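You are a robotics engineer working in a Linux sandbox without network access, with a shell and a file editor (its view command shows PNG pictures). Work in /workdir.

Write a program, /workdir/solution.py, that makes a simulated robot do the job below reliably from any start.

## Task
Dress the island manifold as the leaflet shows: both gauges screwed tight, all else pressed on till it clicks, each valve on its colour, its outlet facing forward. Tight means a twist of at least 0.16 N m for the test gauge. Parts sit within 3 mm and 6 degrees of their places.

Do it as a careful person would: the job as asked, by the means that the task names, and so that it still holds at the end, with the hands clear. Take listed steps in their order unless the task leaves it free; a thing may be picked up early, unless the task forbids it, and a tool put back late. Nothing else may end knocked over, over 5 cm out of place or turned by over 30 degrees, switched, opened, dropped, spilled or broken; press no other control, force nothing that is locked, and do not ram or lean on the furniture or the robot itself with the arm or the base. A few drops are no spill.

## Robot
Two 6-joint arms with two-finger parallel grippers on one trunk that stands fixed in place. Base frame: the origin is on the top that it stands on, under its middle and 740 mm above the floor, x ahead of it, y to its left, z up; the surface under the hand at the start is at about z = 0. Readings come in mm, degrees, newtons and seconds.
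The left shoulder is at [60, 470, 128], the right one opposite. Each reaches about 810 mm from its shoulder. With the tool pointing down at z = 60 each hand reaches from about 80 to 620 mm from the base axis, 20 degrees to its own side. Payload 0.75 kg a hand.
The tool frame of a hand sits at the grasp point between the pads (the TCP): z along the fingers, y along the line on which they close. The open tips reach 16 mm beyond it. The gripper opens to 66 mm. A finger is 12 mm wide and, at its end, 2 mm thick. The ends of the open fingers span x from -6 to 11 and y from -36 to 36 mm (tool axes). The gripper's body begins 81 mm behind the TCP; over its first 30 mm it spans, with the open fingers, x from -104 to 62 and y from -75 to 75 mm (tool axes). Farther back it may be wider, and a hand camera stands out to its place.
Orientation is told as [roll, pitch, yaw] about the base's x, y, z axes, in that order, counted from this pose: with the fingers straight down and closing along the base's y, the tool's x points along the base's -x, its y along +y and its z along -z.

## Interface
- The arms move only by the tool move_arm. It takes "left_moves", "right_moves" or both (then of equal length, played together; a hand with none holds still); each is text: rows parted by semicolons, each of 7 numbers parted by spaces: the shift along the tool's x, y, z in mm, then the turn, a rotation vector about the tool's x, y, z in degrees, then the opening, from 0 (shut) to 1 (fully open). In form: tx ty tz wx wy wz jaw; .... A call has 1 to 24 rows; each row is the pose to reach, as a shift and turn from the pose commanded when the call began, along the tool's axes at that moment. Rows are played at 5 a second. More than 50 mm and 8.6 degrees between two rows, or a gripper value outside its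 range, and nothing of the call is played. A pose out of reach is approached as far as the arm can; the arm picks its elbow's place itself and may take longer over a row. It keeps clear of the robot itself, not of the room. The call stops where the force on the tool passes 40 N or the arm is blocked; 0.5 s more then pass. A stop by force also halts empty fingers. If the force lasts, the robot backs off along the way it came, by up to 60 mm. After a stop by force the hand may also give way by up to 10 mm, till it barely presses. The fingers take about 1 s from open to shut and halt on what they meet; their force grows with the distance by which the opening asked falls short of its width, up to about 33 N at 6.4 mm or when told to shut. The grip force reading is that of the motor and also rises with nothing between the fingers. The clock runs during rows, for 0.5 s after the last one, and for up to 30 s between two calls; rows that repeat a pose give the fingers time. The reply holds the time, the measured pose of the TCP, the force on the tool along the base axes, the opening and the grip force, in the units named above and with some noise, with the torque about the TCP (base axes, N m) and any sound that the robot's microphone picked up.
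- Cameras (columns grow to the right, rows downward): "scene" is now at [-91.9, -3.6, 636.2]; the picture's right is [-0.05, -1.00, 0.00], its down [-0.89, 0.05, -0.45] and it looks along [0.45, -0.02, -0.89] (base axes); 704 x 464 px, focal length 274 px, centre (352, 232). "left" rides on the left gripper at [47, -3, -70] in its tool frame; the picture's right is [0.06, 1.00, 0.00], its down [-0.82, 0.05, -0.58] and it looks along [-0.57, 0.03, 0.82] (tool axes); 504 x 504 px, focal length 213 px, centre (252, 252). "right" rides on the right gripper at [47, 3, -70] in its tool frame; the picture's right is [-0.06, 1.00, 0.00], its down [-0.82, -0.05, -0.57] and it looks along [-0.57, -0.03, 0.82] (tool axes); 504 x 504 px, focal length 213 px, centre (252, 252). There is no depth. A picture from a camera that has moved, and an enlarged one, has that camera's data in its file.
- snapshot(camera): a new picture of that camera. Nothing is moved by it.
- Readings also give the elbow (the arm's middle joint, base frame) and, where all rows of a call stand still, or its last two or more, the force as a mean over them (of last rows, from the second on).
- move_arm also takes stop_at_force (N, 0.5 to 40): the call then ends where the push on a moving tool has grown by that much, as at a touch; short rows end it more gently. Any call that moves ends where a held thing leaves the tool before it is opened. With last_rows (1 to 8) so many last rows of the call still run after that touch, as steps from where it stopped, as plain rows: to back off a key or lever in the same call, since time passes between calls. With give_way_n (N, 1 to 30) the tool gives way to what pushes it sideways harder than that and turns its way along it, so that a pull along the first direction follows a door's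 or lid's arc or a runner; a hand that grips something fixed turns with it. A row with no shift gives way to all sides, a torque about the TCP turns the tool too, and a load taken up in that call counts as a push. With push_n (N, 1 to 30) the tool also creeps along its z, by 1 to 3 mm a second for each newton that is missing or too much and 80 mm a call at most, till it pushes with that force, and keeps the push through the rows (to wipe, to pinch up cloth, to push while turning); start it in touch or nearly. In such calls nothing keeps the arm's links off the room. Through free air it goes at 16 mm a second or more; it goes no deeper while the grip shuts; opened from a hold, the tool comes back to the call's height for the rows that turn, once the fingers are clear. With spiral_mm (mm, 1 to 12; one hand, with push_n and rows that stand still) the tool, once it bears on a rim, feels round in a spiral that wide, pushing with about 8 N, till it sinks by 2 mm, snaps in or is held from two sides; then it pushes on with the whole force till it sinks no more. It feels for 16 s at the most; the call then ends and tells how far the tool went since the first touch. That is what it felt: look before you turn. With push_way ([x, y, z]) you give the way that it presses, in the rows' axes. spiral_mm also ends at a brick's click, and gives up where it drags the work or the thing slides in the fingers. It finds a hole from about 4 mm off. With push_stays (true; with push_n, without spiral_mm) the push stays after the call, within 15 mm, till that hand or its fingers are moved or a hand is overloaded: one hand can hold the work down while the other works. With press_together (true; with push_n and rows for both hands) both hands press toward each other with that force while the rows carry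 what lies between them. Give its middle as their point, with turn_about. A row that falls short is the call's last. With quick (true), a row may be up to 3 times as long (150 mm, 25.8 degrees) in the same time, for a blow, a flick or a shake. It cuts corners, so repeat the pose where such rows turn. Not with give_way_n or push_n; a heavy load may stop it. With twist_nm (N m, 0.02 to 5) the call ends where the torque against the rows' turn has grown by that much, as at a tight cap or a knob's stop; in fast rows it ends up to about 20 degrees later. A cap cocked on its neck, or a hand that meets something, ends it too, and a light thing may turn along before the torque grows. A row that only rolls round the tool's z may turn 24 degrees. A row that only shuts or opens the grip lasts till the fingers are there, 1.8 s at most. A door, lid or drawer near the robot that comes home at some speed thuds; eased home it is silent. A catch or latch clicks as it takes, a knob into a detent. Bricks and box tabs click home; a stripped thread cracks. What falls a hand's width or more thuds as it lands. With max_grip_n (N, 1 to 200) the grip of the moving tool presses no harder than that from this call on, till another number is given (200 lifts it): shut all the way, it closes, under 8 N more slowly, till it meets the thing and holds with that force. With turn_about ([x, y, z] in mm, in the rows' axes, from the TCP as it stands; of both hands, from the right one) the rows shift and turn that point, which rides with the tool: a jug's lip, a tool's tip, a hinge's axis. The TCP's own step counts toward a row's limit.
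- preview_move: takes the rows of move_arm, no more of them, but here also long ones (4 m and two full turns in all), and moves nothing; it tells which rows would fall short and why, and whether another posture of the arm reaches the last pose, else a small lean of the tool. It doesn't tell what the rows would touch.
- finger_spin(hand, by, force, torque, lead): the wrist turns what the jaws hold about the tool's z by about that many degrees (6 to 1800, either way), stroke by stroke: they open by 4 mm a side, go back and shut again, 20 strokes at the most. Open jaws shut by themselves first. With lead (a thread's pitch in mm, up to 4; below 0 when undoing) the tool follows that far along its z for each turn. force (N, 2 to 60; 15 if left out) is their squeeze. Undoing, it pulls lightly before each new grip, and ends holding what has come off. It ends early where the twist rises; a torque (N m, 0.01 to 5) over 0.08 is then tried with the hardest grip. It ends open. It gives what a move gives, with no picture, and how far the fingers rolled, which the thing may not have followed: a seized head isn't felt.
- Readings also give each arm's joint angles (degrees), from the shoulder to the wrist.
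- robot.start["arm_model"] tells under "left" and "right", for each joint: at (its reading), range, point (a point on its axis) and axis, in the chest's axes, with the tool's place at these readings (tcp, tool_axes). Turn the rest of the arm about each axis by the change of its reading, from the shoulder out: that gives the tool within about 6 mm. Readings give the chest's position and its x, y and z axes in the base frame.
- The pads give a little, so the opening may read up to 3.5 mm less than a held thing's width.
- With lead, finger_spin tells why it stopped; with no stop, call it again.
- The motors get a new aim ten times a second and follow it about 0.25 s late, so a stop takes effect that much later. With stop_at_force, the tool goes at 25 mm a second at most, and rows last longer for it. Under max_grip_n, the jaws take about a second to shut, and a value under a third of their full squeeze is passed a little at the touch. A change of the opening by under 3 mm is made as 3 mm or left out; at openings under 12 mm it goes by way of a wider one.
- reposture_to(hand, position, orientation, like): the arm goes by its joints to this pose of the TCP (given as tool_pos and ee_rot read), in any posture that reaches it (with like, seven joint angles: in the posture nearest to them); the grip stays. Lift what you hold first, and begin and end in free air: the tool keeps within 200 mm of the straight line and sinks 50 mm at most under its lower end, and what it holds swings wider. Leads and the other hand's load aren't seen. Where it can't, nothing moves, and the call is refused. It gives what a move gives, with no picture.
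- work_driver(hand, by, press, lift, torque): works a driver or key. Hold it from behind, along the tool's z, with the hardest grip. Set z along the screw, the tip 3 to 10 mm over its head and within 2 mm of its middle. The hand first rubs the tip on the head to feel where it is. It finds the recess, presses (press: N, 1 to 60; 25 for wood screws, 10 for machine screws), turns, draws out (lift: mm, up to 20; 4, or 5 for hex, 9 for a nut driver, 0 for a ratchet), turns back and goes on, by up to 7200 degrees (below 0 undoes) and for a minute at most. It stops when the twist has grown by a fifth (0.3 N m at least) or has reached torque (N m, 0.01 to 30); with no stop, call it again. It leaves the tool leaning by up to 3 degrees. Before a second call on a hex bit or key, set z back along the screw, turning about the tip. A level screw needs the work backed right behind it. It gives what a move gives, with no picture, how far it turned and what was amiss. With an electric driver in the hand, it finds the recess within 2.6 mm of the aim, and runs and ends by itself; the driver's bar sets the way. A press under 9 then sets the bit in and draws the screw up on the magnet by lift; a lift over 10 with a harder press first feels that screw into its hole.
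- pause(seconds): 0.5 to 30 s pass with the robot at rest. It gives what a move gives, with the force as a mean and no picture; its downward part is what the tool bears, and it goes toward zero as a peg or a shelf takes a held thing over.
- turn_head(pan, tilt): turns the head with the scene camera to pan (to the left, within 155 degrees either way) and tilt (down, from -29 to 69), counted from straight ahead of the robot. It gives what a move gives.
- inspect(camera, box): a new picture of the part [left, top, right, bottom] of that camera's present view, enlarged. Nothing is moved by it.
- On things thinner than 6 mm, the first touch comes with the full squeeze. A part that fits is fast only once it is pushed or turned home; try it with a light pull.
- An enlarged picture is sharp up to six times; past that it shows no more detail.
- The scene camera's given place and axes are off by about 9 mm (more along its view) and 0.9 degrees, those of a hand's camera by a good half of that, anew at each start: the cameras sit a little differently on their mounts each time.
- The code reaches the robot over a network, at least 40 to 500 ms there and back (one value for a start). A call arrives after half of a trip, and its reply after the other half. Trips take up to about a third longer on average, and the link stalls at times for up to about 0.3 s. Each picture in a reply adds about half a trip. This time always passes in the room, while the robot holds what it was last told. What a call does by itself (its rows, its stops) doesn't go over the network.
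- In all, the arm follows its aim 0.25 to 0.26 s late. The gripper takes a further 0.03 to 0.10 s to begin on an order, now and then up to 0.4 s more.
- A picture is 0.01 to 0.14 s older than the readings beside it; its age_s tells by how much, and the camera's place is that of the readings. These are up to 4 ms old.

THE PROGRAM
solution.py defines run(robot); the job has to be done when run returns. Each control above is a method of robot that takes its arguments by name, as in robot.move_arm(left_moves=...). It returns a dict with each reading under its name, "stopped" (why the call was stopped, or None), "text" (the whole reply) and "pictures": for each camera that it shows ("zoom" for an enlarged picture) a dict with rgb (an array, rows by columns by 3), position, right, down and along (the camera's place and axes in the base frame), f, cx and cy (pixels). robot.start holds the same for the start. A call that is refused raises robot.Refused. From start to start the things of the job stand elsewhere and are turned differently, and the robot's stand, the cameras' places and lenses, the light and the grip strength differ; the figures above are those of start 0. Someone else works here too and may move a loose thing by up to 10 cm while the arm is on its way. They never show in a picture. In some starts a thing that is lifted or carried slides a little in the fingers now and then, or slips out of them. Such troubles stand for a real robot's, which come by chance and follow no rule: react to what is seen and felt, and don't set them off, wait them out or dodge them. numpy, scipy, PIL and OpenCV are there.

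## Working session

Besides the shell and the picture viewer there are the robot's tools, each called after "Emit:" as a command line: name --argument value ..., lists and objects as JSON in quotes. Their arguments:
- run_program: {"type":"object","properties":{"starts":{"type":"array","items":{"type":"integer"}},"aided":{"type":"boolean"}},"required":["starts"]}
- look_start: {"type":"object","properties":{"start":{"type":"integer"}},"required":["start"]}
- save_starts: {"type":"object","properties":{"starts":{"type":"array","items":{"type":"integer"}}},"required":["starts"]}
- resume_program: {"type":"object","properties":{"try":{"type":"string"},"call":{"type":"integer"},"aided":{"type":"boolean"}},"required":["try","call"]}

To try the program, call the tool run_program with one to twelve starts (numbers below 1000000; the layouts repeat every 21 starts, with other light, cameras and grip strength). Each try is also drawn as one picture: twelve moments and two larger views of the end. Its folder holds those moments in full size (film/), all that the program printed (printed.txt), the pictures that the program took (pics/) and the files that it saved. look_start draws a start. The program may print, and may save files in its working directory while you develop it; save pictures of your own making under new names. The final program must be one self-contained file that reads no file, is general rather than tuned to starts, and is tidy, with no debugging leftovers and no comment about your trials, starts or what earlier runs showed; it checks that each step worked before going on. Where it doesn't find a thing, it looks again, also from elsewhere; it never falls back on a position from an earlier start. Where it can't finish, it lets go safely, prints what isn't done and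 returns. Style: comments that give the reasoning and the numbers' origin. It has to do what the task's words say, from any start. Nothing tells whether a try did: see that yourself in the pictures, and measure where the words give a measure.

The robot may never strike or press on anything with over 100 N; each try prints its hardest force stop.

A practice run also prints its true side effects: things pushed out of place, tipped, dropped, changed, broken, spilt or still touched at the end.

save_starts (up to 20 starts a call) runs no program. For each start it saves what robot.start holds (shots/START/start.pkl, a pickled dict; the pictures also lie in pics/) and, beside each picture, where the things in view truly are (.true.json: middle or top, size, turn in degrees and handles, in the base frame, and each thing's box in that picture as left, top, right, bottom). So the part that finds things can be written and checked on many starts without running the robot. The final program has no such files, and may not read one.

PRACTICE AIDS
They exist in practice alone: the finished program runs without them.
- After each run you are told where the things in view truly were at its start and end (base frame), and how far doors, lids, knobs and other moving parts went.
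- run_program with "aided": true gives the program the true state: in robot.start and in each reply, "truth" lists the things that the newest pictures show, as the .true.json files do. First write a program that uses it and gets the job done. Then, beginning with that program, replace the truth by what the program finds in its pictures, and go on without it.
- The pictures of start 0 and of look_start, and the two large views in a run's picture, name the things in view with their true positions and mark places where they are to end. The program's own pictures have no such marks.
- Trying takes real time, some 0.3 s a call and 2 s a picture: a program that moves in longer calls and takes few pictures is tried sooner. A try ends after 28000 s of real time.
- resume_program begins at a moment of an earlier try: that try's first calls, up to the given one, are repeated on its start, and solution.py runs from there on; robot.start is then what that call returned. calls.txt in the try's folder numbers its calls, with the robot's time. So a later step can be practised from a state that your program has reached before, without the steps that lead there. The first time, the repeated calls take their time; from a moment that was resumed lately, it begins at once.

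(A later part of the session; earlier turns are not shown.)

View /workdir/runs/051_start142/film.png

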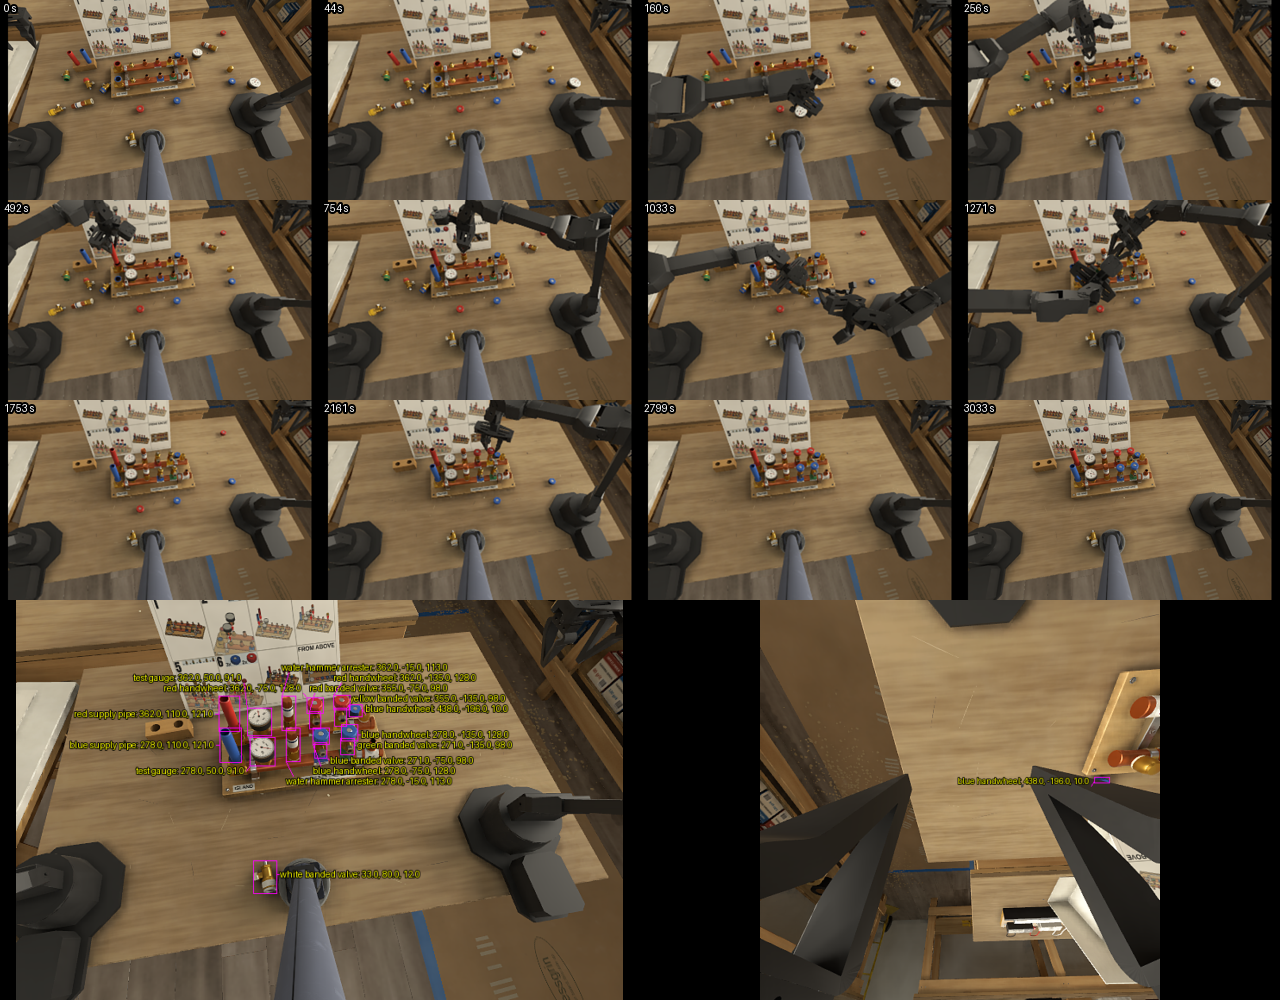

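```bash
cd /workdir; cat src/j_plan.py
```

```text
# --------------------------------------------------------------------------------------------------
# Planning: which hand takes a part, how, and by what way it gets to its seat. A part goes there
# directly, or from hand to hand, or it is first set down where it can be taken better.
# Choices are rated in one measure of cost; an easy pick or fit costs about 5, an impossible one inf.
# --------------------------------------------------------------------------------------------------

TAKE_PLAY, LEAVE_PLAY = 7, 4        # how far from a part each finger is opened to take it and to let it go
# In a tight place one finger goes down closer to the part, or even wedges it aside: that finger's play, and the cost of it.
TIGHT_PLAYS = ((3, 8), (-1.5, 30))
# Beside its own turret a hand stops short of a part's middle and takes it with the very tips: by how much, and the cost of it.
SHORT_PICKS = ((3.5, 10), (7, 30), (10, 60))
LIFT = 45                           # how far a part is lifted straight up; that gets a pipe out of its block
EXTRA_STEP = 30                     # the cost of a handover, or of setting a part down and taking it again
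STUCK = 300                         # costs above this stand for places from which no way to the seat is known yet

# hold: the tool's pose in the part's frame; width: the part's between the pads; gap: the opening on the way in.
Pick = collections.namedtuple("Pick", "cost arm hold width gap", defaults=(np.inf, None, None, None, None))


def cheapest(*choices):
    return min(choices, key=lambda choice: choice[0])


def stand_off(kind, holds):
    """How far back along its z the tool has to be for its tips to be well clear of the part."""
    x, _, z = np.moveaxis(carry(inv(holds), kind.balls[:, :3]), -1, 0)
    return 36 - np.min(np.where(np.abs(x) < 28, z, 0), -1)


def fitting_tilts(kind):
    """How far a part may lean in the hand that fits it, away from the hand's camera and toward it.

    A gauge is screwed by the wrist's roll. A cap that leans toward the camera hides its mouth and shows too few edges."""
    return {GAUGE: (0, 0), CAP: (45, 15)}.get(kind, (45, 45))


class Grasps:
    """The ways to hold a kind of part: the fingers close across its axis, at any tilt and any spin round it."""

    def __init__(self, kind):
        self.spins = np.arange(0, 360, 7.5)
        rank, self.tilt, self.spin = grid(range(len(kind.holds)), range(-165, 181, 15), self.spins).T
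        height = np.take(kind.holds, rank.astype(int))
        pad = shift(z=7) if kind is GAUGE else PAD                  # a gauge has to be on the axis that the wrist rolls about
        self.holds = shift(z=height) @ rot_z(self.spin) @ rot_y(180 + self.tilt) @ inv(pad)
        self.width = np.array([2 * kind.radius_between(h - 6, h + 6) for h in height])
        self.back, free = stand_off(kind, self.holds), np.ones(len(height), bool)
        for back, play in ((0, 2), (0, TAKE_PLAY), (12, LEAVE_PLAY), (24, LEAVE_PLAY)):
            balls = carry_balls(self.holds[free] @ shift(z=-back), gripper_balls(self.width[free] + 2 * play))
            free[free] = clearance(balls, kind.solids, 2.0) > 1.5
        self.cost = np.where(free, 2 * rank, np.inf)
        # Held anywhere but on its flats, a valve's hexagon turns to them under the push, and the outlet with it.
        self.on_hexagon = bool(kind.outlet) & (height > 40)
        away, toward = fitting_tilts(kind)
        self.fits = (free & (rank < kind.fits) & (self.tilt >= -away) & (self.tilt <= toward)
                     & (self.spin % np.where(self.on_hexagon, 60, 15) == np.where(self.on_hexagon, 30, 0)))

    def beside(self, hold, width):
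        """The cost of each fitting grasp while the other hand has the part."""
        cost, near = np.full(len(self.holds), np.inf), np.flatnonzero(self.fits)
        for back, gap in ((0, width), (0, width + 2 * TAKE_PLAY), (20, width)):
            balls = carry_balls(self.holds[near] @ shift(z=-back), gripper_balls(self.width[near] + 2 * TAKE_PLAY))
            room = clearance(balls, gripper_solids(hold, gap), 15.0)
            cost[near] = np.where(room > 5, np.maximum(60 / np.maximum(room, 5), np.nan_to_num(cost[near], posinf=0)), np.inf)
            near = near[room > 5]
        return cost

    @functools.cache
    def beside_grasp(self, index):
        return self.beside(self.holds[index], self.width[index])

    def distinct(self, cost, count):
        """The cheapest grasps, one for each height and tilt."""
        table = cost.reshape(-1, len(self.spins))
        rows = [row for row in np.argsort(table.min(1))[:count] if np.isfinite(table[row].min())]
        return [row * len(self.spins) + table[row].argmin() for row in rows]


grasps_of = functools.cache(Grasps)


def tips_height(tools, gap):
    """The height of the lowest corner of the fingers' ends, as FINGER has them."""
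    x, y, z, height = tools[:, 2].T
    return height + 3 * x + 16 * z - 4 * np.abs(x) - (gap / 2 + 2) * np.abs(y)


def rate(world, arm, tools, gap, back, solids, strict=True, wanted=True, ample=-1):
    """The cost of working at each tool pose. A part goes in and out straight up and down, the empty hand along its z by back.

    Plans are strict, so that a grip that comes out a little askew still serves. Less room than ample is a last resort."""
    cost, tilt = np.full(len(tools), np.inf), angle_between(tools[:, :3, 2], -Z)
    gap = np.minimum(np.broadcast_to(gap, len(tools)), FULL_GAP)
    index = np.flatnonzero(wanted & (tilt < (50 if strict else 62)) & (tips_height(tools, gap) > (1 if strict else -1)))
    behind = tools[index] @ shift(z=-np.broadcast_to(back, len(tools))[index])
    joints = arm.joints_at(np.array([tools[index], behind, shift(z=LIFT) @ tools[index]]))
    reach, room, least = joint_room(joints).min(0) + (-2 if strict else 3), np.full(len(index), np.inf), 1 if strict else -1
    for way_point in joints[:2]:
        good = (reach > 0) & (room > least)
        room[good] = np.minimum(room[good], world.room(arm, way_point[good], solids[1:], gap[index[good]]))    # all but the bench
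    good = (reach > 0) & (room > least)
    index, room, reach = index[good], room[good], reach[good]
    cost[index] = 60 / (room - least + 1) + 30 * np.maximum(ample - room, 0) + 60 / (reach + 4) + (tilt[index] / 15) ** 2
    return cost


def rate_at_seat(world, arm, tools, gap, back, solids, strict=False, wanted=True):
    """The same for work at a seat. The hand steers by its camera there, which should see a good quarter of the two tubes;
    and under a push it may slide on by some mm, where a finger must not come down on a neighbour."""
    tubes = carry(world.manifold, grid((FRONT, BACK), range(-175, 176, 25), [TUBE_Z]))
    seen = carry(inv(shift(z=30) @ tools @ arm.mount), tubes)
    in_sight = np.mean(np.abs(seen[..., :2]).max(-1) < 1.1 * seen[..., 2], -1)     # the picture reaches 50 degrees to each side
    return (world.shunned(arm, tools) + 500 * np.maximum(0.28 - in_sight, 0)
            + rate(world, arm, tools, gap, back, solids, strict, wanted & (in_sight > 0.1), 6.5))


def fitting_cost(world, part, homes):
    """The cost of fitting the held part at each of these poses. To be pushed, its axis has to be well between the pads;
    to be screwed, on the wrist's."""
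    hold = inv(part.grip)
    off_wrist = angle_between(part.grip[:3, 2], -Z) > 4 or norm(carry(part.grip, (0, 0, 36))[:2]) > 4
    if ((part.kind is GAUGE and off_wrist) or norm((hold @ PAD)[:2, 3]) > 6.5
            or bearing(-part.grip[2, 2], part.grip[0, 2]) > fitting_tilts(part.kind)[1] + 15):
        return np.full(len(homes), np.inf)
    return rate_at_seat(world, part.hand, homes @ hold, part.width + 2 * LEAVE_PLAY, stand_off(part.kind, hold), world.solids())


def seat_pose(world, seat):
    return world.manifold @ seat.pose


def off_board(world, place):
    """How far a place is from the manifold's board, seen from above."""
    return norm(np.maximum(np.abs(carry(inv(world.manifold), place)[:2]) - (89, 200), 0))


class Planner:
    """Plans for one part and its seat; the seats before that one count as filled."""

    def __init__(self, world, part, seat):
        self.world, self.part, self.seat, self.grasps = world, part, seat, grasps_of(part.kind)
        filled = [other.seat for other in world.parts]
        self.to_come = [solid.moved(seat_pose(world, other)) for other in SEATS[:SEATS.index(seat)] if other not in filled
                        for solid in other.kind.solids]
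        self.solids = world.solids(part)

    def fit_cost(self):
        """For each arm, the cost of fitting the part with each grasp."""
        grasps, costs = self.grasps, {}
        for arm in self.world.arms:
            cost = grasps.cost + rate_at_seat(self.world, arm, seat_pose(self.world, self.seat) @ grasps.holds,
                                              grasps.width + 2 * LEAVE_PLAY, grasps.back, self.solids + self.to_come,
                                              True, grasps.fits)
            if not self.part.kind.outlet:                           # a round part may go on at any spin
                cost = cost.reshape(-1, len(grasps.spins)).min(1).repeat(len(grasps.spins))
            costs[arm] = cost
        return costs

    def picks(self, arm, pose, solids):
        """For each grasp, the best way to come by it at that pose: a Pick of arrays."""
        grasps, best = self.grasps, None
        floor = BOARD_TOP * (off_board(self.world, (pose @ self.part.kind.middle)[:3, 3]) == 0)
        wanted = np.isfinite(grasps.cost) & (grasps.spin % (15 if on_end(pose) else 7.5) == 0)
        ways = [(TAKE_PLAY, 0, 0, 0), *((*tight, side, 0) for tight in TIGHT_PLAYS for side in (-1, 1))]
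        outward = (pose @ self.part.kind.middle - arm.shoulder)[:3, 3] * (1, 1, 0)
        ways += [(LEAVE_PLAY, extra, 0, short) for short, extra in SHORT_PICKS if norm(outward) < 160]
        for play, extra, side, short in ways:
            if best and best.cost.min() < extra + 8:
                continue
            x, _, z = short * (unit(outward) @ (pose @ grasps.holds)[:, :3, :3]).T
            holds, gap = grasps.holds @ shift(x, side * (TAKE_PLAY - play) / 2, z), grasps.width + TAKE_PLAY + play
            # A hand that leans stays back, so that its lower tip clears the bench; the part is then held nearer the tips.
            back = np.clip(1.1 * (floor + 2.2 - tips_height(pose @ holds, gap)), 0, 5.5)
            holds = holds @ shift(z=-back)
            cost = (grasps.cost + extra + 1.5 * back + self.world.shunned(arm, pose @ holds)
                    + rate(self.world, arm, pose @ holds, gap, grasps.back, solids, wanted=wanted))
            best = best or Pick(cost, [arm] * len(cost), holds, grasps.width, gap)
            better = cost < best.cost
            best.cost[better], best.hold[better], best.gap[better] = cost[better], holds[better], gap[better]
        return best

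    def best_pick(self, pose, solids):
        """The pick of the best way from pose to the seat without setting the part down, with the whole way's cost."""
        best = Pick()
        for arm in self.world.arms:
            picks, taker_cost = self.picks(arm, pose, solids), self.fit_cost[self.world.other(arm)]
            total = picks.cost + self.fit_cost[arm]
            for index in self.grasps.distinct(picks.cost, 12):
                if picks.cost[index] + EXTRA_STEP + taker_cost.min() < min(best.cost, total.min()):
                    handed = picks.cost[index] + EXTRA_STEP + np.min(taker_cost + self.grasps.beside_grasp(index))
                    total[index] = min(total[index], handed)
            best = cheapest(best, Pick(total.min(), *(field[total.argmin()] for field in picks[1:])))
        return best

    def prospect(self, pose):
        """The cost from a place on; where no way is known, a part is better off upright and between the arms."""
        guess = STUCK + angle_between(pose[:3, 2], Z) + abs(pose[1, 3]) / 4
        return min(self.best_pick(pose, self.solids + self.to_come).cost, guess)

    def spots(self):
        """Free places on the bench, the roomy and near ones first."""
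        places = grid(range(90, 500, 25), range(-400, 401, 25), [20])
        room = clearance(np.c_[places, 0 * places[:, 0]][:, None], self.solids[1:], 90.0)
        order = np.argsort(0.1 * norm(places - self.part.place, axis=1) - room)
        spots = []
        for place in places[order[room[order] > self.part.kind.radius + 22]]:
            if all(norm(place - other) > 45 for other in spots):
                spots.append(place)
        return spots

    def best_put(self, picks, strict=True):
        """Which of the picks, and which resting pose to set the part down in, lead on best: cost, pick and pose."""
        kind, best = self.part.kind, (np.inf, Pick(), None)
        rests = [rest for rest in kind.rests if not in_block(kind, rest) and rest[2, 2] > self.part.pose[2, 2] - 0.5]
        for count, spot in enumerate(self.spots() if picks else []):
            for rest in rests:
                spins = rot_z([0] if kind.outlet else range(0, 360, 10))
                poses = (turned_rests(kind, rest, spot, range(0, 360, 15))[:, None] @ spins).reshape(-1, 4, 4)
                puts = [pick.cost + rate(self.world, pick.arm, poses @ pick.hold, pick.width + 2 * LEAVE_PLAY,
                                         stand_off(kind, pick.hold), self.solids, strict) for pick in picks]
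                choice, turn = np.unravel_index(np.argmin(puts), np.shape(puts))
                cost = puts[choice][turn] + EXTRA_STEP + 0.5 * count
                if cost + 10 < best[0]:
                    best = cheapest(best, (cost + self.prospect(rested(kind, poses[turn])), picks[choice], poses[turn]))
            if best[0] < min(pick.cost for pick in picks) + 60 + 6 * count:      # the longer the search, the less choosy
                break
        return best

    def pick_to_move(self):
        choices = []
        for arm in self.world.arms:
            picks = self.picks(arm, self.part.pose, self.solids)
            choices += [Pick(*(field[index] for field in picks)) for index in self.grasps.distinct(picks.cost, 8)]
        cost, pick, _ = self.best_put(choices)
        return pick._replace(cost=cost)

    def pick(self):
        best = self.best_pick(self.part.pose, self.solids)
        return best if best.cost < 70 else cheapest(best, self.pick_to_move())

    def ease(self, solids):
        return min(self.picks(arm, self.part.pose, solids).cost.min() for arm in self.world.arms)

    def walled_in(self):
        """Whether the parts that are fitted before it would make the part much harder to take."""
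        lasting = self.world.solids(*self.world.loose)
        return off_board(self.world, self.part.place) < 120 and self.ease(lasting + self.to_come) > self.ease(lasting) + 15

    def blocker(self):
        """The loose part that is most in the way of taking this one, if any is."""
        near = [other for other in self.world.loose if other is not self.part and norm(other.place - self.part.place) < 130]
        if near and self.ease(self.world.solids(self.part, *near)) + 40 < self.ease(self.solids):
            return min(near, key=lambda other: (self.ease(self.world.solids(self.part, other)),
                                                norm(other.place - self.part.place)))
        return None

    def fit(self):
        """Cost and spin with which the holding hand can fit the part."""
        spins = rot_z([0] if self.part.kind.outlet else range(0, 360, 15))
        cost = fitting_cost(self.world, self.part, seat_pose(self.world, self.seat) @ spins)
        return cost.min(), spins[cost.argmin()]

    def handover(self):
        """The other hand's pick, and the part's pose in the air for it."""
        world, part, grasps = self.world, self.part, self.grasps
        giver, taker = part.hand, world.other(part.hand)
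        cost = self.fit_cost[taker] + grasps.beside(inv(part.grip), part.width)
        # In front of the manifold, and rather low, where a part that slips doesn't fall far.
        x, y, z, heading, slope, spin = grid((150, 230), (-70, 0, 70), (130, 200, 270),
                                             range(0, 360, 30), (0, 30, 60, 90), range(0, 360, 30)).T
        poses = shift(x, y, z) @ rot_z(heading) @ rot_y(slope) @ rot_z(spin) @ inv(part.kind.middle)
        way = shift(z=[0, -60])
        gives = giver.joints_at((poses @ inv(part.grip))[:, None] @ way)
        reached = joint_room(gives).min(1) > 5
        poses, gives, effort = poses[reached], gives[reached], 150 / joint_room(gives[reached]).min(1) + z[reached] / 40
        # Glare that blinds the taker comes with the way in which the part points, so a new try turns it well away from that.
        effort = effort + sum(40 * (angle_between(poses[:, :3, 2], axis) < 40) for axis in part.offered)
        found = []
        for index in (index for index in np.argsort(cost)[:10] if np.isfinite(cost[index])):
            takes = taker.joints_at((poses @ grasps.holds[index])[:, None] @ way)
            reach = joint_room(takes).min(1)
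            found += [(cost[index] + effort[i] + 150 / reach[i], index, i, takes[i]) for i in np.flatnonzero(reach > 5)]
        for _, index, i, takes in sorted(found, key=lambda choice: choice[0]):
            if all(world.room(arm, joints, self.solids, FULL_GAP).min() > TRAVEL_ROOM + 4
                   for arm, joints in ((giver, gives[i]), (taker, takes))):
                width = grasps.width[index]
                return Pick(cost[index] + EXTRA_STEP, taker, grasps.holds[index], width, width + 2 * TAKE_PLAY), poses[i]
        return Pick(), None
```

```bash
cd /workdir; cat src/e_body.py src/m_job.py
```

```text
# --------------------------------------------------------------------------------------------------
# The robot's body: kinematics, and the room that it takes up.
# --------------------------------------------------------------------------------------------------

# Six joints with a ball wrist. The link lengths are those of robot.start["arm_model"].
SHOULDERS = {"left": (60, 470, 128), "right": (60, -470, 128)}
UPPER_ARM, FOREARM, HAND = (60, 0, 300), 300, 200
FULL_GAP = 66
PAD = shift(3, 0, 7)        # where the pads hold best, in tool axes: the tips then clear the bench beside a lying valve
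# The range that plans may use: inside the joints' own, short of a straight elbow (11) and a straight wrist (0).
JOINT_LOW, JOINT_HIGH = np.array([-150, -70, 30, -110, 14, -168]), np.array([150, 66, 168, 110, 120, 168])


def arm_links(shoulder, joints):
    """The frames of upper arm, forearm and tool."""
    q = np.moveaxis(joints, -1, 0)
    upper = shoulder @ rot_z(q[0]) @ rot_y(q[1])
    fore = upper @ shift(*UPPER_ARM) @ rot_y(q[2] - 90)
    return upper, fore, fore @ shift(FOREARM) @ rot_x(q[3]) @ rot_y(q[4]) @ rot_x(q[5]) @ rot_y(90) @ shift(z=HAND)


def arm_joints(shoulder, tool):
    """The joint angles for a tool pose, elbow up and wrist bent down. Out of reach, the elbow comes out straight."""
    wrist = inv(shoulder) @ tool @ shift(z=-HAND) @ rot_y(-90)
    x, y, z = np.moveaxis(wrist[..., :3, 3], -1, 0)
    upper, crook, far = norm(UPPER_ARM), bearing(UPPER_ARM[2], UPPER_ARM[0]), norm(wrist[..., :3, 3], axis=-1)
    at_shoulder = np.degrees(np.arccos(np.clip((upper ** 2 + far ** 2 - FOREARM ** 2) / (2 * upper * far), -1, 1)))
    at_elbow = np.degrees(np.arccos(np.clip((upper ** 2 + FOREARM ** 2 - far ** 2) / (2 * upper * FOREARM), -1, 1)))
    swing, lean, bend = bearing(x, y), 90 - crook - at_shoulder - bearing(np.hypot(x, y), z), 180 + crook - at_elbow
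    rest = rot_y(90 - lean - bend) @ rot_z(-swing) @ wrist
    return np.stack([swing, lean, bend, bearing(-rest[..., 2, 0], rest[..., 1, 0]), angle_between(rest[..., :3, 0], X),
                     bearing(rest[..., 0, 2], rest[..., 0, 1])], -1)


def joint_room(joints):
    """How far the nearest joint is inside its range; below 0 outside of it."""
    room = np.minimum(joints - JOINT_LOW, JOINT_HIGH - joints)
    # Rolled inward, the second camera would meet the forearm 20 degrees before the wrist's stop.
    fold = JOINT_HIGH[4] - joints[..., 4] + 20 * np.minimum(np.cos(np.radians(joints[..., 5])), 0)
    return np.minimum(room.min(-1), fold)


def check_reach(joints):
    if joint_room(joints).min() < -5:
        raise Trouble("a pose is out of reach")


# The gripper in tool axes, measured from pictures. A finger: z, x from, x to, thickness.
FINGER = np.array([(-56, -28, 28, 26), (-12, -8, 17, 12), (16, -1, 7, 2)])
# Its boxes, each x, y and z from and to: rail, hand camera, motor, second camera, its arm, wrist.
GRIPPER_BOXES = [((-36, 38), (-76, 76), (-97, -74)), ((38, 62), (-12, 12), (-92, -68)),
                 ((-44, 14), (-30, 30), (-135, -97)), ((-112, -60), (-26, 26), (-135, -96)),
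                 ((-60, -40), (-15, 15), (-135, -115)), ((-30, 30), (-30, 30), (-235, -135))]


def finger_shape(side):
    shape = Shape(10)
    for (z0, *back), (z1, *front) in zip(FINGER, FINGER[1:]):
        low, high = (rectangle((x0, x1), sorted((0, side * thick))) for x0, x1, thick in (back, front))
        shape.prism(SAME, low, z0, z1, OTHER, high)
    return shape.box(SAME, (-26, 26), sorted((0, side * 33)), (-76, -56), OTHER).done()         # its slide


def boxes_shape(*boxes):
    shape = Shape(20)
    for box in boxes:
        shape.box(SAME, *box, OTHER)
    return shape.done()


FINGER_SHAPES = {side: finger_shape(side) for side in (-1, 1)}
LINK_BOXES = ([((-32, 32), (-50, 50), (0, 330)), ((0, 90), (-50, 50), (270, 330))],
              [((0, 330), (-45, 45), (-35, 35))], GRIPPER_BOXES)
LINK_SHAPES = [boxes_shape(*boxes) for boxes in LINK_BOXES]
# What stands still on the bench: each arm's plate, turret and motor box, and the camera's mast on its foot.
MAST = shift(z=60) @ rot_y(-15)
STAND_SOLIDS = [Solid(shift(z=-100), 0, 100, 2000), Solid(SAME, 0, 65, 47), Solid(SAME, 65, 140, 38), Solid(MAST, 0, 600, 20)] + [
    solid for x, y, _ in SHOULDERS.values() for solid in (
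        Solid(shift(x, y), 0, 22, 104), Solid(shift(x, y), 0, 175, 68), box_solid(shift(x, y), (-200, 0), (-55, 55), (0, 70)))]
# The robot refuses to bring a hand closer to turrets and mast than this, as measured by the readings at which it halts.
KEEP_OUT = [Solid(SAME, 0, 80, 60), Solid(MAST, 0, 600, 30)] + [
    Solid(shift(x, y), 0, top, radius) for x, y, _ in SHOULDERS.values() for top, radius in ((90, 116), (165, 72))]
STAND = Shape(20).turned(SAME, (48, 0), OTHER, (48, 65), OTHER, (38, 65), OTHER, (38, 140))
STAND.turned(MAST, (18, 0), OTHER, (18, 480))
for x, y, _ in SHOULDERS.values():
    STAND.turned(shift(x, y), (104, 0), OTHER, (104, 22), OTHER, (68, 22), OTHER, (68, 175), OTHER, (0, 175))
STAND.done()


def box_balls(box, pitch):
    """Balls (x, y, z, radius) that fill a box out to its edges."""
    radius = min(high - low for low, high in box) / 2
    middles = grid(*[np.linspace(low + radius, high - radius, int(np.ceil((high - low - 2 * radius) / pitch)) + 1)
                     for low, high in box])
    return np.c_[middles, np.full(len(middles), 1.3 * radius)]


# The arm's links and the gripper's body keep 3 mm more distance than the fingers, whose place is known best.
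SPARE = [0, 0, 0, 3]
FOREARM_BALLS = np.array([(x, 0, 0, 42) for x in range(0, 301, 60)]) + SPARE
GRIPPER_BALLS = np.concatenate([box_balls(box, 30) for box in GRIPPER_BOXES]) + SPARE
FINGER_POINTS = np.array([(x, y, z, 0) for z in (16, 11, 5, -3, -12, -23, -34, -45, -56, -66)
                          for x in np.linspace(*(np.interp(z, FINGER[:, 0], FINGER[:, i]) for i in (1, 2)), 3)
                          for y in (0, np.interp(z, FINGER[:, 0], FINGER[:, 3]) + 7 * (z < -50))])


def gripper_balls(gap):
    """In tool axes, for one opening or for each of many."""
    finger = FINGER_POINTS + np.multiply.outer(gap, [(0, 0.5, 0, 0)])
    body = np.broadcast_to(GRIPPER_BALLS, np.shape(gap) + GRIPPER_BALLS.shape)
    return np.concatenate([finger, finger * (1, -1, 1, 1), body], -2)


def carry_balls(pose, balls):
    middles = carry(pose, balls[..., :3])
    return np.concatenate([middles, np.broadcast_to(balls[..., 3:], middles.shape[:-1] + (1,))], -1)


def finger_things(tool, gap):
    return [(shape, tool @ shift(y=side * gap / 2)) for side, shape in FINGER_SHAPES.items()]


def gripper_solids(tool, gap):
    """The gripper as an obstacle to the other hand; each finger is a stair of boxes."""
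    solids = [box_solid(tool, *box) for box in GRIPPER_BOXES]
    for back, front in itertools.pairwise((-76, -40, -26, -12, 2, 16)):
        x0, x1, thick = (np.interp(back, FINGER[:, 0], FINGER[:, i]) for i in (1, 2, 3))
        solids += [box_solid(tool, (x0, x1), side * (gap / 2 + np.array([0, thick])), (back, front)) for side in (-1, 1)]
    return solids
# --------------------------------------------------------------------------------------------------
# The job.
# --------------------------------------------------------------------------------------------------

# At most, for one seat in one round: moves, troubles and searches for its part; and in all, returns to a part that is on it.
MOVES, TROUBLES, SEARCHES, MENDS = 30, 7, 3, 4
ROUNDS = 3                      # at most, for each step


def last_seat(kind):
    return [seat for seat in SEATS if seat.kind is kind][-1]


def done(world, seat):
    part = world.on_seat(seat)
    return part is not None and part.home and not part.suspect and abs(world.seated_miss(part)[5]) < ASKEW


def under_wheel(world, seat):
    """A valve that bears its wheel is left alone: the fingers can't get at it, and too little of it shows to measure its turn."""
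    return any(part.seat and part.seat.on is seat for part in world.parts)


def put_aside(world, part, seat):
    _, _, pose = Planner(world, part, seat).best_put([Pick(0, part.hand, inv(part.grip), part.width)], strict=False)
    if pose is None:
        raise Trouble(f"there is no place to set the {part.kind.name} down")
    set_down(world, part, pose)


def bring_on(world, part, seat):
    """The held part's next stage: its seat, the other hand, or a place where it can be taken better."""
    planner = Planner(world, part, seat)
    cost, spin = planner.fit()
    pick, pose = planner.handover() if cost > 50 else (Pick(), None)
    if cost < min(pick.cost, 80):
        if not fit_part(world, part, seat, spin):
            put_aside(world, part, seat)                    # a new grip may do better
            raise Trouble(f"the {part.kind.name} doesn't go onto its seat")
    elif pick.cost < 90:
        hand_over(world, part, pick, pose)
    else:
        put_aside(world, part, seat)


def fetch(world, planner, pick, depth=0):
    """Take a part, or first another that is in the way of that."""
    blocker = planner.blocker() if pick.cost > 130 and depth < 2 else None
    if blocker:
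        other = Planner(world, blocker, last_seat(blocker.kind))
        fetch(world, other, other.pick_to_move(), depth + 1)
    elif np.isfinite(pick.cost):
        take(world, planner.part, pick)
    else:
        world.refute(planner.part)                          # a second look may show it to lie otherwise, or elsewhere
        raise Trouble(f"no hand can take the {planner.part.kind.name}")


def visit(world, seat):
    """Bring the nearer hand to look down on a seat, and return its arm."""
    arm = world.arms[int(seat_pose(world, seat)[1, 3] < 0)]
    station = lookout(world, arm, carry(seat_pose(world, seat), 20 * Z), distance=190)
    if station is None:
        raise Trouble(f"no hand gets to look at the seat of the {seat.name}")
    world.travel(arm, station)
    return arm


def search_seat(world, seat):
    """A part that is nowhere on the bench may have stayed on its seat, or slipped onto it."""
    part = Part(seat.kind, seat_pose(world, seat))
    if sight_seated(world, part, seat, *sight_seat(world, visit(world, seat), seat)):
        world.parts.append(part)


def review(world, part):
    """See once more how a part sits. With the arms out of the way, the head makes out a valve's turn to half a degree.

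    From above it misjudges a height by up to 4 mm, so where that is in doubt a hand has a look."""
    for arm in world.arms:
        world.park(arm)
    head, manifold = sight_from_head(world, part.seat)
    if manifold is None or not sight_seated(world, part, part.seat, [head], manifold) or world.seated_miss(part)[2] > 5:
        check_seated(world, part, visit(world, part.seat))


def start_on(world, seat):
    """With empty hands: take a part for the seat, or first one that would be walled in by then."""
    for part in world.loose:
        planner = Planner(world, part, last_seat(part.kind))
        if part.kind is not seat.kind and part.rescues:
            if planner.walled_in() and np.isfinite((pick := planner.pick_to_move()).cost):
                part.rescues -= 1
                return fetch(world, planner, pick)
            part.rescues = 0
    planners = [Planner(world, part, seat) for part in world.loose if part.kind is seat.kind]
    pick, planner = min(((planner.pick(), planner) for planner in planners), key=lambda found: found[0].cost)
    return fetch(world, planner, pick)


def next_move(world, seat):
    held, seated = next((part for part in world.parts if part.hand), None), world.on_seat(seat)
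    if held and held.kind is seat.kind and not seated:
        bring_on(world, held, seat)
    elif held:
        put_aside(world, held, last_seat(held.kind))
    elif seated:
        seated.mended += 1
        (turn_seated if seated.kind is GAUGE or (seated.home and not seated.suspect) else press_on_top)(world, seated)
    elif world.lost or not any(part.kind is seat.kind for part in world.loose):
        look_again(world)
        if seat.kind in missing(world):
            world.phantoms = []                             # the next search may believe what this one would not
            search_seat(world, seat)
        if not world.on_seat(seat) and not any(part.kind is seat.kind for part in world.loose):
            raise Trouble(f"no {seat.kind.name} is in sight")
    else:
        start_on(world, seat)


def recover(world):
    """After a mishap: see what the hands still hold, and get them clear of things."""
    reply = world.robot.pause(seconds=1)
    for arm in world.arms:
        if arm.stopped:
            world.jolt(arm)
        arm.note(reply)
        if (load := world.load(arm)) and not still_held(load):
            world.lose(load)
        with contextlib.suppress(Trouble, world.robot.Refused):
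            world.back_off(arm)


def attempt(world, name, step, *arguments):
    """Run a step, and recover if it fails. A ValueError or IndexError comes of a fit or a plan that has no solution."""
    try:
        step(world, *arguments)
        return True
    except (Trouble, world.robot.Refused, ValueError, IndexError) as trouble:
        print(f"{name}: {trouble}")
        trace("trouble", where=traceback.format_exc())
        recover(world)
        return False


def fill(world, seat):
    troubles = searches = 0
    for _ in range(MOVES):
        seated = world.on_seat(seat)
        searches += not seated and not any(part.kind is seat.kind and not part.seat for part in world.parts)
        given_up = troubles >= TROUBLES or searches > SEARCHES or (seated and seated.mended >= MENDS)
        if given_up or done(world, seat) or under_wheel(world, seat):
            break
        troubles += not attempt(world, seat.name, next_move, seat)


def prepare(world):
    for arm in world.arms:
        world.park(arm)
    for arm in world.arms:
        world.look(arm)                                     # from here the bench fills its picture, and sets its colours
    survey(world, calibrate(world))


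def clear_away(world, arm):
    if load := world.load(arm):
        put_aside(world, load, last_seat(load.kind))
    world.park(arm)


def work_through(world, seats):
    for seat in seats:
        if seat.on and world.on_seat(seat.on):              # the last chance to mend the valve
            fill(world, seat.on)
        if not seat.on or world.on_seat(seat.on):
            fill(world, seat)
    for seat in seats:
        if world.on_seat(seat) and not under_wheel(world, seat):
            attempt(world, seat.name, review, world.on_seat(seat))


def dress(world):
    """Step by step, then all once more. What isn't right is tried again before the next step makes it harder to get at."""
    for seats in STEPS + [SEATS]:
        for _ in range(ROUNDS):
            work_through(world, seats)
            if all(done(world, seat) for seat in seats):
                break


def wind_up(world):
    for arm in world.arms:
        any(attempt(world, f"parking the {arm.name} arm", clear_away, arm) for _ in range(3))
    undone = [seat.name for seat in SEATS if not done(world, seat)]
    print("Not done: " + ", ".join(undone) if undone else "The manifold is dressed.")


def run(robot):
    world = World(robot)
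    if any(attempt(world, "measuring", prepare) for _ in range(3)):
        dress(world)
    wind_up(world)
```

```bash
cd /workdir; cat src/g_world.py src/k_handle.py
```

```text
# --------------------------------------------------------------------------------------------------
# The world: what is known to be where, pictures of it, and ways through it.
# --------------------------------------------------------------------------------------------------

TRAVEL_ROOM = 16                                            # mm kept from everything on the way
CARRY_MM = 20                                               # a row's length with a part in hand: one that slips isn't flung
MM_PER_DEGREE = np.array([10, 10, 8, 3.5, 3.5, 2])          # the most that a joint's turn moves the hand
CHANCE = np.random.default_rng(0)


def shortest_way(nodes, free):
    """The nodes that lead from the first to the second, by an A* search that tests a stretch only when its turn comes."""
    length = norm((nodes[:, None] - nodes) * MM_PER_DEGREE, axis=2)
    ways, reached = [(0, 0, [0])], set()
    while ways:
        _, gone, way = heapq.heappop(ways)
        if way[-1] not in reached and free(*nodes[way[-2:]]):
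            if way[-1] == 1:
                return way[1:]
            reached.add(way[-1])
            for node, more in enumerate(gone + length[way[-1]] + 40):       # the halt at a corner is worth 40 mm
                heapq.heappush(ways, (more + length[node, 1], more, way + [node]))
    return None


def pointing_down(x, y, z, yaw=0.0):
    """A tool pose with the fingers straight down; at yaw 0 its camera looks along the base's x."""
    return shift(x, y, z) @ rot_z(yaw) @ rot_y(180)


class Part:
    """A loose or fitted part. While a hand holds it, grip is its pose in that hand's tool frame."""

    def __init__(self, kind, pose):
        self.kind, self.pose = kind, pose
        self.seat = self.hand = self.grip = self.width = None
        self.home = False                                   # on its seat and clicked or tight
        self.mended = 0                                     # how often it was worked on again there
        self.suspect = False                                # it was home, but a hand has knocked it or it looks too high
        self.rescues = 5                                    # tries left to get it out of where it would be walled in
        self.offered = []                                   # the ways it pointed in handovers that went wrong

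    @property
    def place(self):
        return (self.pose @ self.kind.middle)[:3, 3]


class World:
    def __init__(self, robot):
        self.robot = robot
        self.arms = [Arm(robot, name) for name in SHOULDERS]
        self.manifold = self.leaflet = self.block = None
        self.parts, self.wood, self.scene_fix = [], {}, SAME
        self.lost = []                                      # places from which parts have gone that are not looked for yet
        self.phantoms = []                                  # kinds and places of sightings that a close look didn't bear out
        self.failed = []                                    # arms and tool poses with which work went wrong

    def other(self, arm):
        return self.arms[arm is self.arms[0]]

    def load(self, arm):
        return next((part for part in self.parts if part.hand is arm), None)

    @property
    def loose(self):
        return [part for part in self.parts if not part.hand and not part.seat]

    def on_seat(self, seat):
        return next((part for part in self.parts if part.seat is seat), None)

    def seated_miss(self, part):
        """The step from a seated part's home to where it was last seen."""
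        return to_step(inv(self.manifold @ part.seat.pose) @ part.pose)

    def jolt(self, arm):
        """A hand that ran into something may have pulled loose what is near it. A valve is pressed through its wheel."""
        hand, fitted = carry_balls(arm.tool[None], gripper_balls(arm.gap)), [part for part in self.parts if part.seat]
        for part in fitted:
            if clearance(hand, [solid.moved(part.pose) for solid in part.kind.solids])[0] < 10:
                next((wheel for wheel in fitted if wheel.seat.on is part.seat), part).suspect = True

    def lose(self, part):
        self.parts.remove(part)
        self.lost.append((part.hand.tool[:3, 3] if part.hand else part.place) * (1, 1, 0))

    def refute(self, part):
        self.phantoms.append((part.kind, part.place))
        self.lose(part)

    def doubts(self, kind, place):
        """How often such a part was sought there in vain."""
        return sum(other is kind and norm(place - there) < 25 for other, there in self.phantoms)

    def shunned(self, arm, tools):
        """A cost for the tool poses that are like one that failed, so that a new plan prefers another way."""
        misses = [to_step(inv(tool) @ tools).reshape(-1, 2, 3) for hand, tool in self.failed if hand is arm]
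        return sum(40 * np.all(norm(miss, axis=2) < 25, 1) for miss in misses)

    def things(self, *without):
        """Shapes and poses of all that is known to stand on the bench."""
        fixed = zip((MANIFOLD, LEAFLET, BLOCK), (self.manifold, self.leaflet, self.block))
        loose = [(part.kind.shape, part.pose) for part in self.parts if not part.hand and part not in without]
        return [thing for thing in fixed if thing[1] is not None] + loose

    def solids(self, *without):
        fixed = zip((MANIFOLD_SOLIDS, LEAFLET_SOLIDS, [BLOCK_SOLID]), (self.manifold, self.leaflet, self.block))
        loose = [(part.kind.solids, part.pose) for part in self.parts if not part.hand and part not in without]
        return STAND_SOLIDS + [solid.moved(pose) for solids, pose in [*fixed, *loose] if pose is not None for solid in solids]

    def arm_solids(self, arm):
        upper, fore, tool = arm_links(arm.shoulder, arm.joints)
        solids = [box_solid(link, *box) for link, boxes in zip((upper, fore), LINK_BOXES) for box in boxes]
        load = self.load(arm)
        held = [solid.moved(tool @ load.grip) for solid in load.kind.solids] if load else []
        return solids + gripper_solids(tool, arm.gap) + held

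    # Pictures

    def screens(self, looking=None):
        things = [(STAND, SAME)]
        for arm in self.arms:
            if arm is not looking:
                links = arm_links(arm.shoulder, arm.joints)
                things += [*zip(LINK_SHAPES, links), *finger_things(links[2], arm.gap)]
        return things

    def view(self, camera, picture, pose, screens):
        if camera not in self.wood:
            # The bench top is each camera's grey card: it fills most of the first picture.
            plain = View(picture, pose, np.ones(3))
            pixels = plain.project(grid(range(120, 560, 10), range(-560, 570, 10), [0]))
            column, row = pixels[plain.holds(pixels)].astype(int).T
            self.wood[camera] = np.median(picture["rgb"][row, column], 0)
        return View(picture, pose, self.wood[camera], screens)

    def look(self, arm, learn=False):
        """The view from a hand; its joints and tool are those at the moment of the picture."""
        picture = self.robot.snapshot(camera=arm.name)["pictures"][arm.name]
        if learn:
            arm.learn_camera(picture)
        read = arm.read_joints(picture)
        tool = arm.tool_at(read + arm.offsets)
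        view = self.view(arm.name, picture, tool @ arm.mount, self.screens(arm) + finger_things(tool, arm.gap))
        view.arm, view.read, view.tool = arm, read, tool
        return view

    def look_scene(self, point=None, half=(0, 0)):
        """The view from the head, whole or enlarged to so many mm to each side of a point and above and below it."""
        if point is None:
            picture = self.robot.snapshot(camera="scene")["pictures"]["scene"]
        else:
            whole = self.overview
            reach = np.minimum(np.multiply(half, whole.per_mm(point)), whole.size / 2 - 1)
            middle = np.clip(whole.project(point), reach, whole.size - reach)
            box = np.r_[middle - reach, middle + reach].astype(int).tolist()
            picture = self.robot.inspect(camera="scene", box=box)["pictures"]["zoom"]
        view = self.view("scene", picture, self.scene_fix @ camera_pose(picture), self.screens())
        if point is None:
            self.overview = view
        return view

    # Ways

    def room(self, arm, joints, solids, gap, extra=np.zeros((0, 4))):
        """The clearance of forearm and hand, with extra balls in the tool frame, at each set of joint angles."""
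        _, fore, tool = arm_links(arm.shoulder, joints)
        hand = gripper_balls(np.broadcast_to(gap, len(joints)))
        balls = np.concatenate([carry_balls(fore, FOREARM_BALLS), carry_balls(tool, hand), carry_balls(tool, extra)], 1)
        room = clearance(balls, solids)
        # The robot goes by its readings, not by true poses, to keep a hand off its own turret and the mast.
        near = (norm(tool[:, :2, 3] - arm.shoulder[:2, 3], axis=1) < 230) | (norm(tool[:, :2, 3], axis=1) < 140)
        room[near] = np.minimum(room[near], clearance(carry_balls(arm.tool_at(joints[near] - arm.offsets), hand[near]), KEEP_OUT))
        return room

    def way_room(self, arm):
        """A function that gives the arm's clearance from everything, with its load, at each set of joint angles."""
        load, solids = self.load(arm), self.solids() + self.arm_solids(self.other(arm))
        gap, extra = (arm.gap, carry_balls(load.grip, load.kind.balls)) if load else (arm.jaw * FULL_GAP, np.zeros((0, 4)))
        return lambda joints: self.room(arm, joints, solids, gap, extra)

    def route(self, arm, goal):
        """The corners of the shortest free way to goal that is straight in joint angles between them; None if there is none."""
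        room, ends = self.way_room(arm), np.array([arm.joints, goal])
        end_room, end_places = room(ends), arm.tool_at(ends)[:, :3, 3]

        def free(*stretch):
            joints = np.linspace(stretch[0], stretch[-1], int(norm((stretch[-1] - stretch[0]) * MM_PER_DEGREE) / 15) + 2)
            away = norm(arm.tool_at(joints)[:, None, :3, 3] - end_places, axis=2)
            # An end may be closer to things than the way should be; then the room has to grow from there.
            return np.all(room(joints) >= np.minimum(TRAVEL_ROOM, np.min(end_room - 2 + 0.15 * away, 1)))

        # Corners: the ends lifted, and points between them with the arm leant back, which lifts the hand and draws it in.
        lifted = arm.joints_at(shift(z=[[40], [90], [150]]) @ arm.tool_at(ends)).reshape(-1, 6)
        leant = [ends[0] + share * (goal - ends[0]) + (0, -lean, fold * lean, 0, (1 - fold) * lean / 2, 0)
                 for share in (0, 0.5, 1) for lean in (8, 18, 32) for fold in (0, 0.9)]
        # Out of a nook, chance corners round the ends may find a way where those don't.
        strewn = (ends + CHANCE.normal(size=(80, 2, 6)) * np.linspace(15, 100, 80)[:, None, None] / MM_PER_DEGREE).reshape(-1, 6)
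        for corners in (np.r_[lifted, leant, [self.parking(arm)]], np.r_[lifted, leant, [self.parking(arm)], strewn]):
            nodes = np.r_[ends, corners[(joint_room(corners) > -5) & (room(corners) > min(TRAVEL_ROOM, end_room.min()))]]
            if way := shortest_way(nodes, free):
                return nodes[way]
        return None

    def travel(self, arm, goal):
        """Take the arm to these joint angles. Only one works at a time: the other is parked, unless it holds something."""
        check_reach(goal)
        other = self.other(arm)
        if not self.load(other) and not self.parked(arm, goal):
            with contextlib.suppress(Trouble):              # this arm may be in the way of that
                self.park(other)
        corners = self.route(arm, goal)
        if corners is None:
            raise Trouble(f"the {arm.name} arm finds no free way")
        arm.trim = np.zeros(6)
        arm.sync()
        for corner in corners:                              # a call each: the arm trails its rows and would cut the corners
            arm.insist(arm.follow(corner, CARRY_MM if self.load(arm) else ROW_MM))

    def back_off(self, arm):
        """If the hand is close to things, draw it up or back along its fingers, whichever is the freer way out."""
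        room = self.way_room(arm)
        now = room(arm.joints[None])[0]
        paths = [arm.line(goal) for goal in (shift(z=30) @ arm.tool, arm.tool @ shift(z=-30))[:1 if self.load(arm) else 2]]
        paths = [path for path in paths if joint_room(path).min() > -5 and room(path).min() > now - 2]
        if now < TRAVEL_ROOM and paths:
            arm.insist(arm.follow(max(paths, key=lambda path: room(path).sum()), 15))

    def parking(self, arm):
        """Beside the bench's working area and above all on it, out of the head's sight of it."""
        return arm.joints_at(pointing_down(270, 500 * arm.side, 280))

    def parked(self, arm, joints=None):
        return np.abs((arm.joints if joints is None else joints) - self.parking(arm)).max() < 8

    def park(self, arm):
        if not self.parked(arm):
            self.travel(arm, self.parking(arm))
# --------------------------------------------------------------------------------------------------
# Handling a part: taking it, handing it over and setting it down.
# --------------------------------------------------------------------------------------------------


def locate(world, part, view):
    """Update a loose part's pose from a close view; False if it is gone. Parts near it that are gone are noted as lost too."""
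    view.uncover()
    view.cover(view.screens)
    view.cover(world.things(), -12)                         # a part must not hide itself
    for other in world.loose:
        if other is not part and view.per_mm(other.place) > 0.9 and view.holds(view.project(other.place), 40):
            speaks, shows, _ = support(other.kind, other.pose, view, 15, 3)
            trace("other", kind=other.kind.name, ev=speaks / max(shows, 1), shows=shows, place=other.place)
            if shows > 400 and speaks < 0 and not world.doubts(other.kind, other.place):    # found there again, it stays
                world.refute(other)
    speaks, shows, pose = support(part.kind, part.pose, view, 14, 2)
    fit = fit_any_rest(part.kind, pose, [view], world.things(part), (4, 2, 1.2))
    trace("locate", kind=part.kind.name, ev=speaks / max(shows, 1), shows=shows, share=fit.share, count=fit.count, pose=fit.pose, before=part.pose)
    # An empty place speaks against the part. At a flat angle, glare may leave little that speaks for it.
    if fit.share > (0.35 if speaks > 0 else 0.55) and fit.count > 20:
        part.pose = fit.pose
    elif speaks > 0.3 * shows:                              # seen end on it shows few edges, so its colours have to do
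        part.pose = pose
    else:
        world.refute(part)
    return part in world.parts


def fit_held(world, part, tool, views):
    """The pose of a part in the fingers of tool. It may have slid between the pads, or swung about their line."""
    def fit_from(pose):
        return fit_kind(part.kind, pose, views, world.things(part), tool @ PAD, (3, 1, 4, 3, 7, 4), (4, 2, 1.2, 1))

    expected = tool @ part.grip
    fit = fit_from(expected)
    if fit.share < 0.6:
        x, z, swing, spin = grid(span(9, 3), span(12, 4), span(30, 7.5), span(24 * bool(part.kind.outlet), 12)).T
        slips = tool @ PAD @ shift(x, 0, z) @ rot_y(swing) @ inv(tool @ PAD) @ expected @ rot_z(spin)
        votes = -0.002 * (np.abs(x) + np.abs(z) + np.abs(swing) / 3 + np.abs(spin) / 3)
        for view in views:
            view.uncover()
            view.cover(view.screens)
            points, materials, _ = skin(part.kind.shape, carry(inv(expected), view.eye), 24)
            votes = votes + evidence(view, carry(slips, points), materials)[0].mean(1)
        fit = max(fit, fit_from(slips[votes.argmax()]), key=lambda found: found.count)
    trace("held", kind=part.kind.name, share=fit.share, count=fit.count, grip=inv(tool) @ fit.pose, before=part.grip, tool=tool)
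    return fit


def still_held(part):
    """The pads give by up to 3.5 mm, and a hexagon may turn from its corners to its flats."""
    return part.hand.gap > part.width - 8


def measure_grip(world, part, views):
    """views[0] is the holding hand's. False if the part can't be made out."""
    if not still_held(part):
        raise Trouble(f"the {part.kind.name} is not in the fingers")
    fit = fit_held(world, part, views[0].tool, views)
    if fit.share > 0.3:
        part.grip = inv(views[0].tool) @ fit.pose
    return fit.share > 0.3


def shut_on(part, pick, pose):
    """Shut the fingers on a part that is at pose. They centre it between them."""
    arm = pick.arm
    arm.set_jaw(0, max_grip_n=200)
    if not pick.width - 8 < arm.gap < pick.width + 3:
        arm.set_jaw(pick.gap)
        return False
    grip = inv(arm.tool) @ pose
    part.hand, part.width = arm, pick.width
    part.grip = shift(y=-carry(grip, Z * (pick.hold @ PAD)[2, 3])[1]) @ grip
    return True


def withdraw(arm, distance):
    arm.slide(arm.tool @ shift(z=-distance))


def let_go(part, pose):
    """Open the fingers and leave the part at pose."""
    arm, back = part.hand, stand_off(part.kind, inv(part.grip))
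    arm.set_jaw(part.width + 2 * LEAVE_PLAY + 1)
    part.hand, part.pose = None, pose
    withdraw(arm, back)


def reach_for(world, part, pick):
    """Put the open fingers round a loose part. False if the pick has to be planned anew."""
    arm, back, planned = pick.arm, stand_off(part.kind, pick.hold), part.pose @ pick.hold
    world.failed.append((arm, planned))                     # till it has worked
    arm.jaw = min(pick.gap / FULL_GAP, 1)
    world.travel(arm, arm.joints_at(planned @ shift(z=-back)))
    if not locate(world, part, world.look(arm)):
        return False
    tool = part.pose @ pick.hold
    miss = to_step(inv(planned) @ tool)
    if (norm(miss[:3]) > 20 or norm(miss[3:]) > 15 or world.lost
            or np.isinf(rate(world, arm, tool[None], pick.gap, back, world.solids(part), False)[0])):
        world.failed.pop()                                  # not this pick's fault: things lie otherwise than was thought
        return False
    arm.settle(tool @ shift(z=14 - back), tool[:3, 2], 1)
    arrived = arm.advance(tool, 8) and (inv(tool) @ arm.tool)[2, 3] > -3.5
    trace("reached", miss=to_step(inv(tool) @ arm.tool), force=arm.force)
    # Someone may have moved it in the meantime, so look once more.
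    if arrived and locate(world, part, world.look(arm)) and not world.lost:
        miss = to_step(inv(part.pose @ pick.hold) @ arm.tool)
        if abs(miss[0]) < 4 and abs(miss[1]) < 8:
            return True
    withdraw(arm, back)
    return False


def take(world, part, pick):
    if not reach_for(world, part, pick):
        return
    arm = pick.arm
    if not shut_on(part, pick, part.pose):
        withdraw(arm, stand_off(part.kind, pick.hold))
        raise Trouble(f"the fingers missed the {part.kind.name}")
    world.failed.pop()
    arm.slide(shift(z=LIFT) @ arm.tool)
    measure_grip(world, part, [world.look(arm)])


def hand_over(world, part, pick, pose):
    giver, taker, back = part.hand, pick.arm, stand_off(part.kind, pick.hold)
    part.offered.append(pose[:3, 2])                        # till it has worked
    world.travel(giver, giver.joints_at(pose @ inv(part.grip)))
    measure_grip(world, part, [world.look(giver)])
    taker.jaw = pick.gap / FULL_GAP
    world.travel(taker, taker.joints_at(giver.tool @ part.grip @ pick.hold @ shift(z=-back - 10)))
    # The two arms disagree by a few mm, so the taker goes by its own sight of the part.
    seen = giver.tool @ part.grip
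    for _ in range(3):
        fit = fit_kind(part.kind, seen, [world.look(taker)], [], seen @ part.kind.middle, (3, 3, 3, 2, 2, 3), (6, 3, 1.5, 1))
        trace("over", kind=part.kind.name, share=fit.share, count=fit.count, miss=to_step(inv(seen) @ fit.pose))
        if fit.share < 0.3:
            raise Trouble(f"the {taker.name} hand doesn't see the {part.kind.name} in the other")
        seen, tool = fit.pose, fit.pose @ pick.hold
        miss = (inv(tool @ shift(z=12 - back)) @ taker.tool)[:3, 3]
        if norm(miss[:2]) < 1.2 and abs(miss[2]) < 2.5:
            break
        taker.settle(tool @ shift(z=12 - back), tool[:3, 2], 0.8)
    width, way_out = part.width, stand_off(part.kind, inv(part.grip))
    if not (taker.advance(tool, 8) and shut_on(part, pick, seen)):
        withdraw(taker, back)
        raise Trouble(f"the {taker.name} hand missed the {part.kind.name}")
    part.offered.pop()
    giver.set_jaw(width + 2 * TAKE_PLAY)
    withdraw(giver, way_out + 10)
    world.park(giver)
    measure_grip(world, part, [world.look(taker)])


def set_down(world, part, pose):
    arm = part.hand
    world.travel(arm, arm.joints_at(shift(z=30) @ pose @ inv(part.grip)))
    measure_grip(world, part, [world.look(arm)])
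    tool = pose @ inv(part.grip)
    arm.settle(shift(z=12) @ tool, -Z, 1.5)
    arm.advance(shift(z=-2) @ tool, 4)                      # a little too far, so that it surely rests when the fingers open
    if not still_held(part):
        raise Trouble(f"the {part.kind.name} is not in the fingers")
    let_go(part, rested(part.kind, arm.tool @ part.grip))
```

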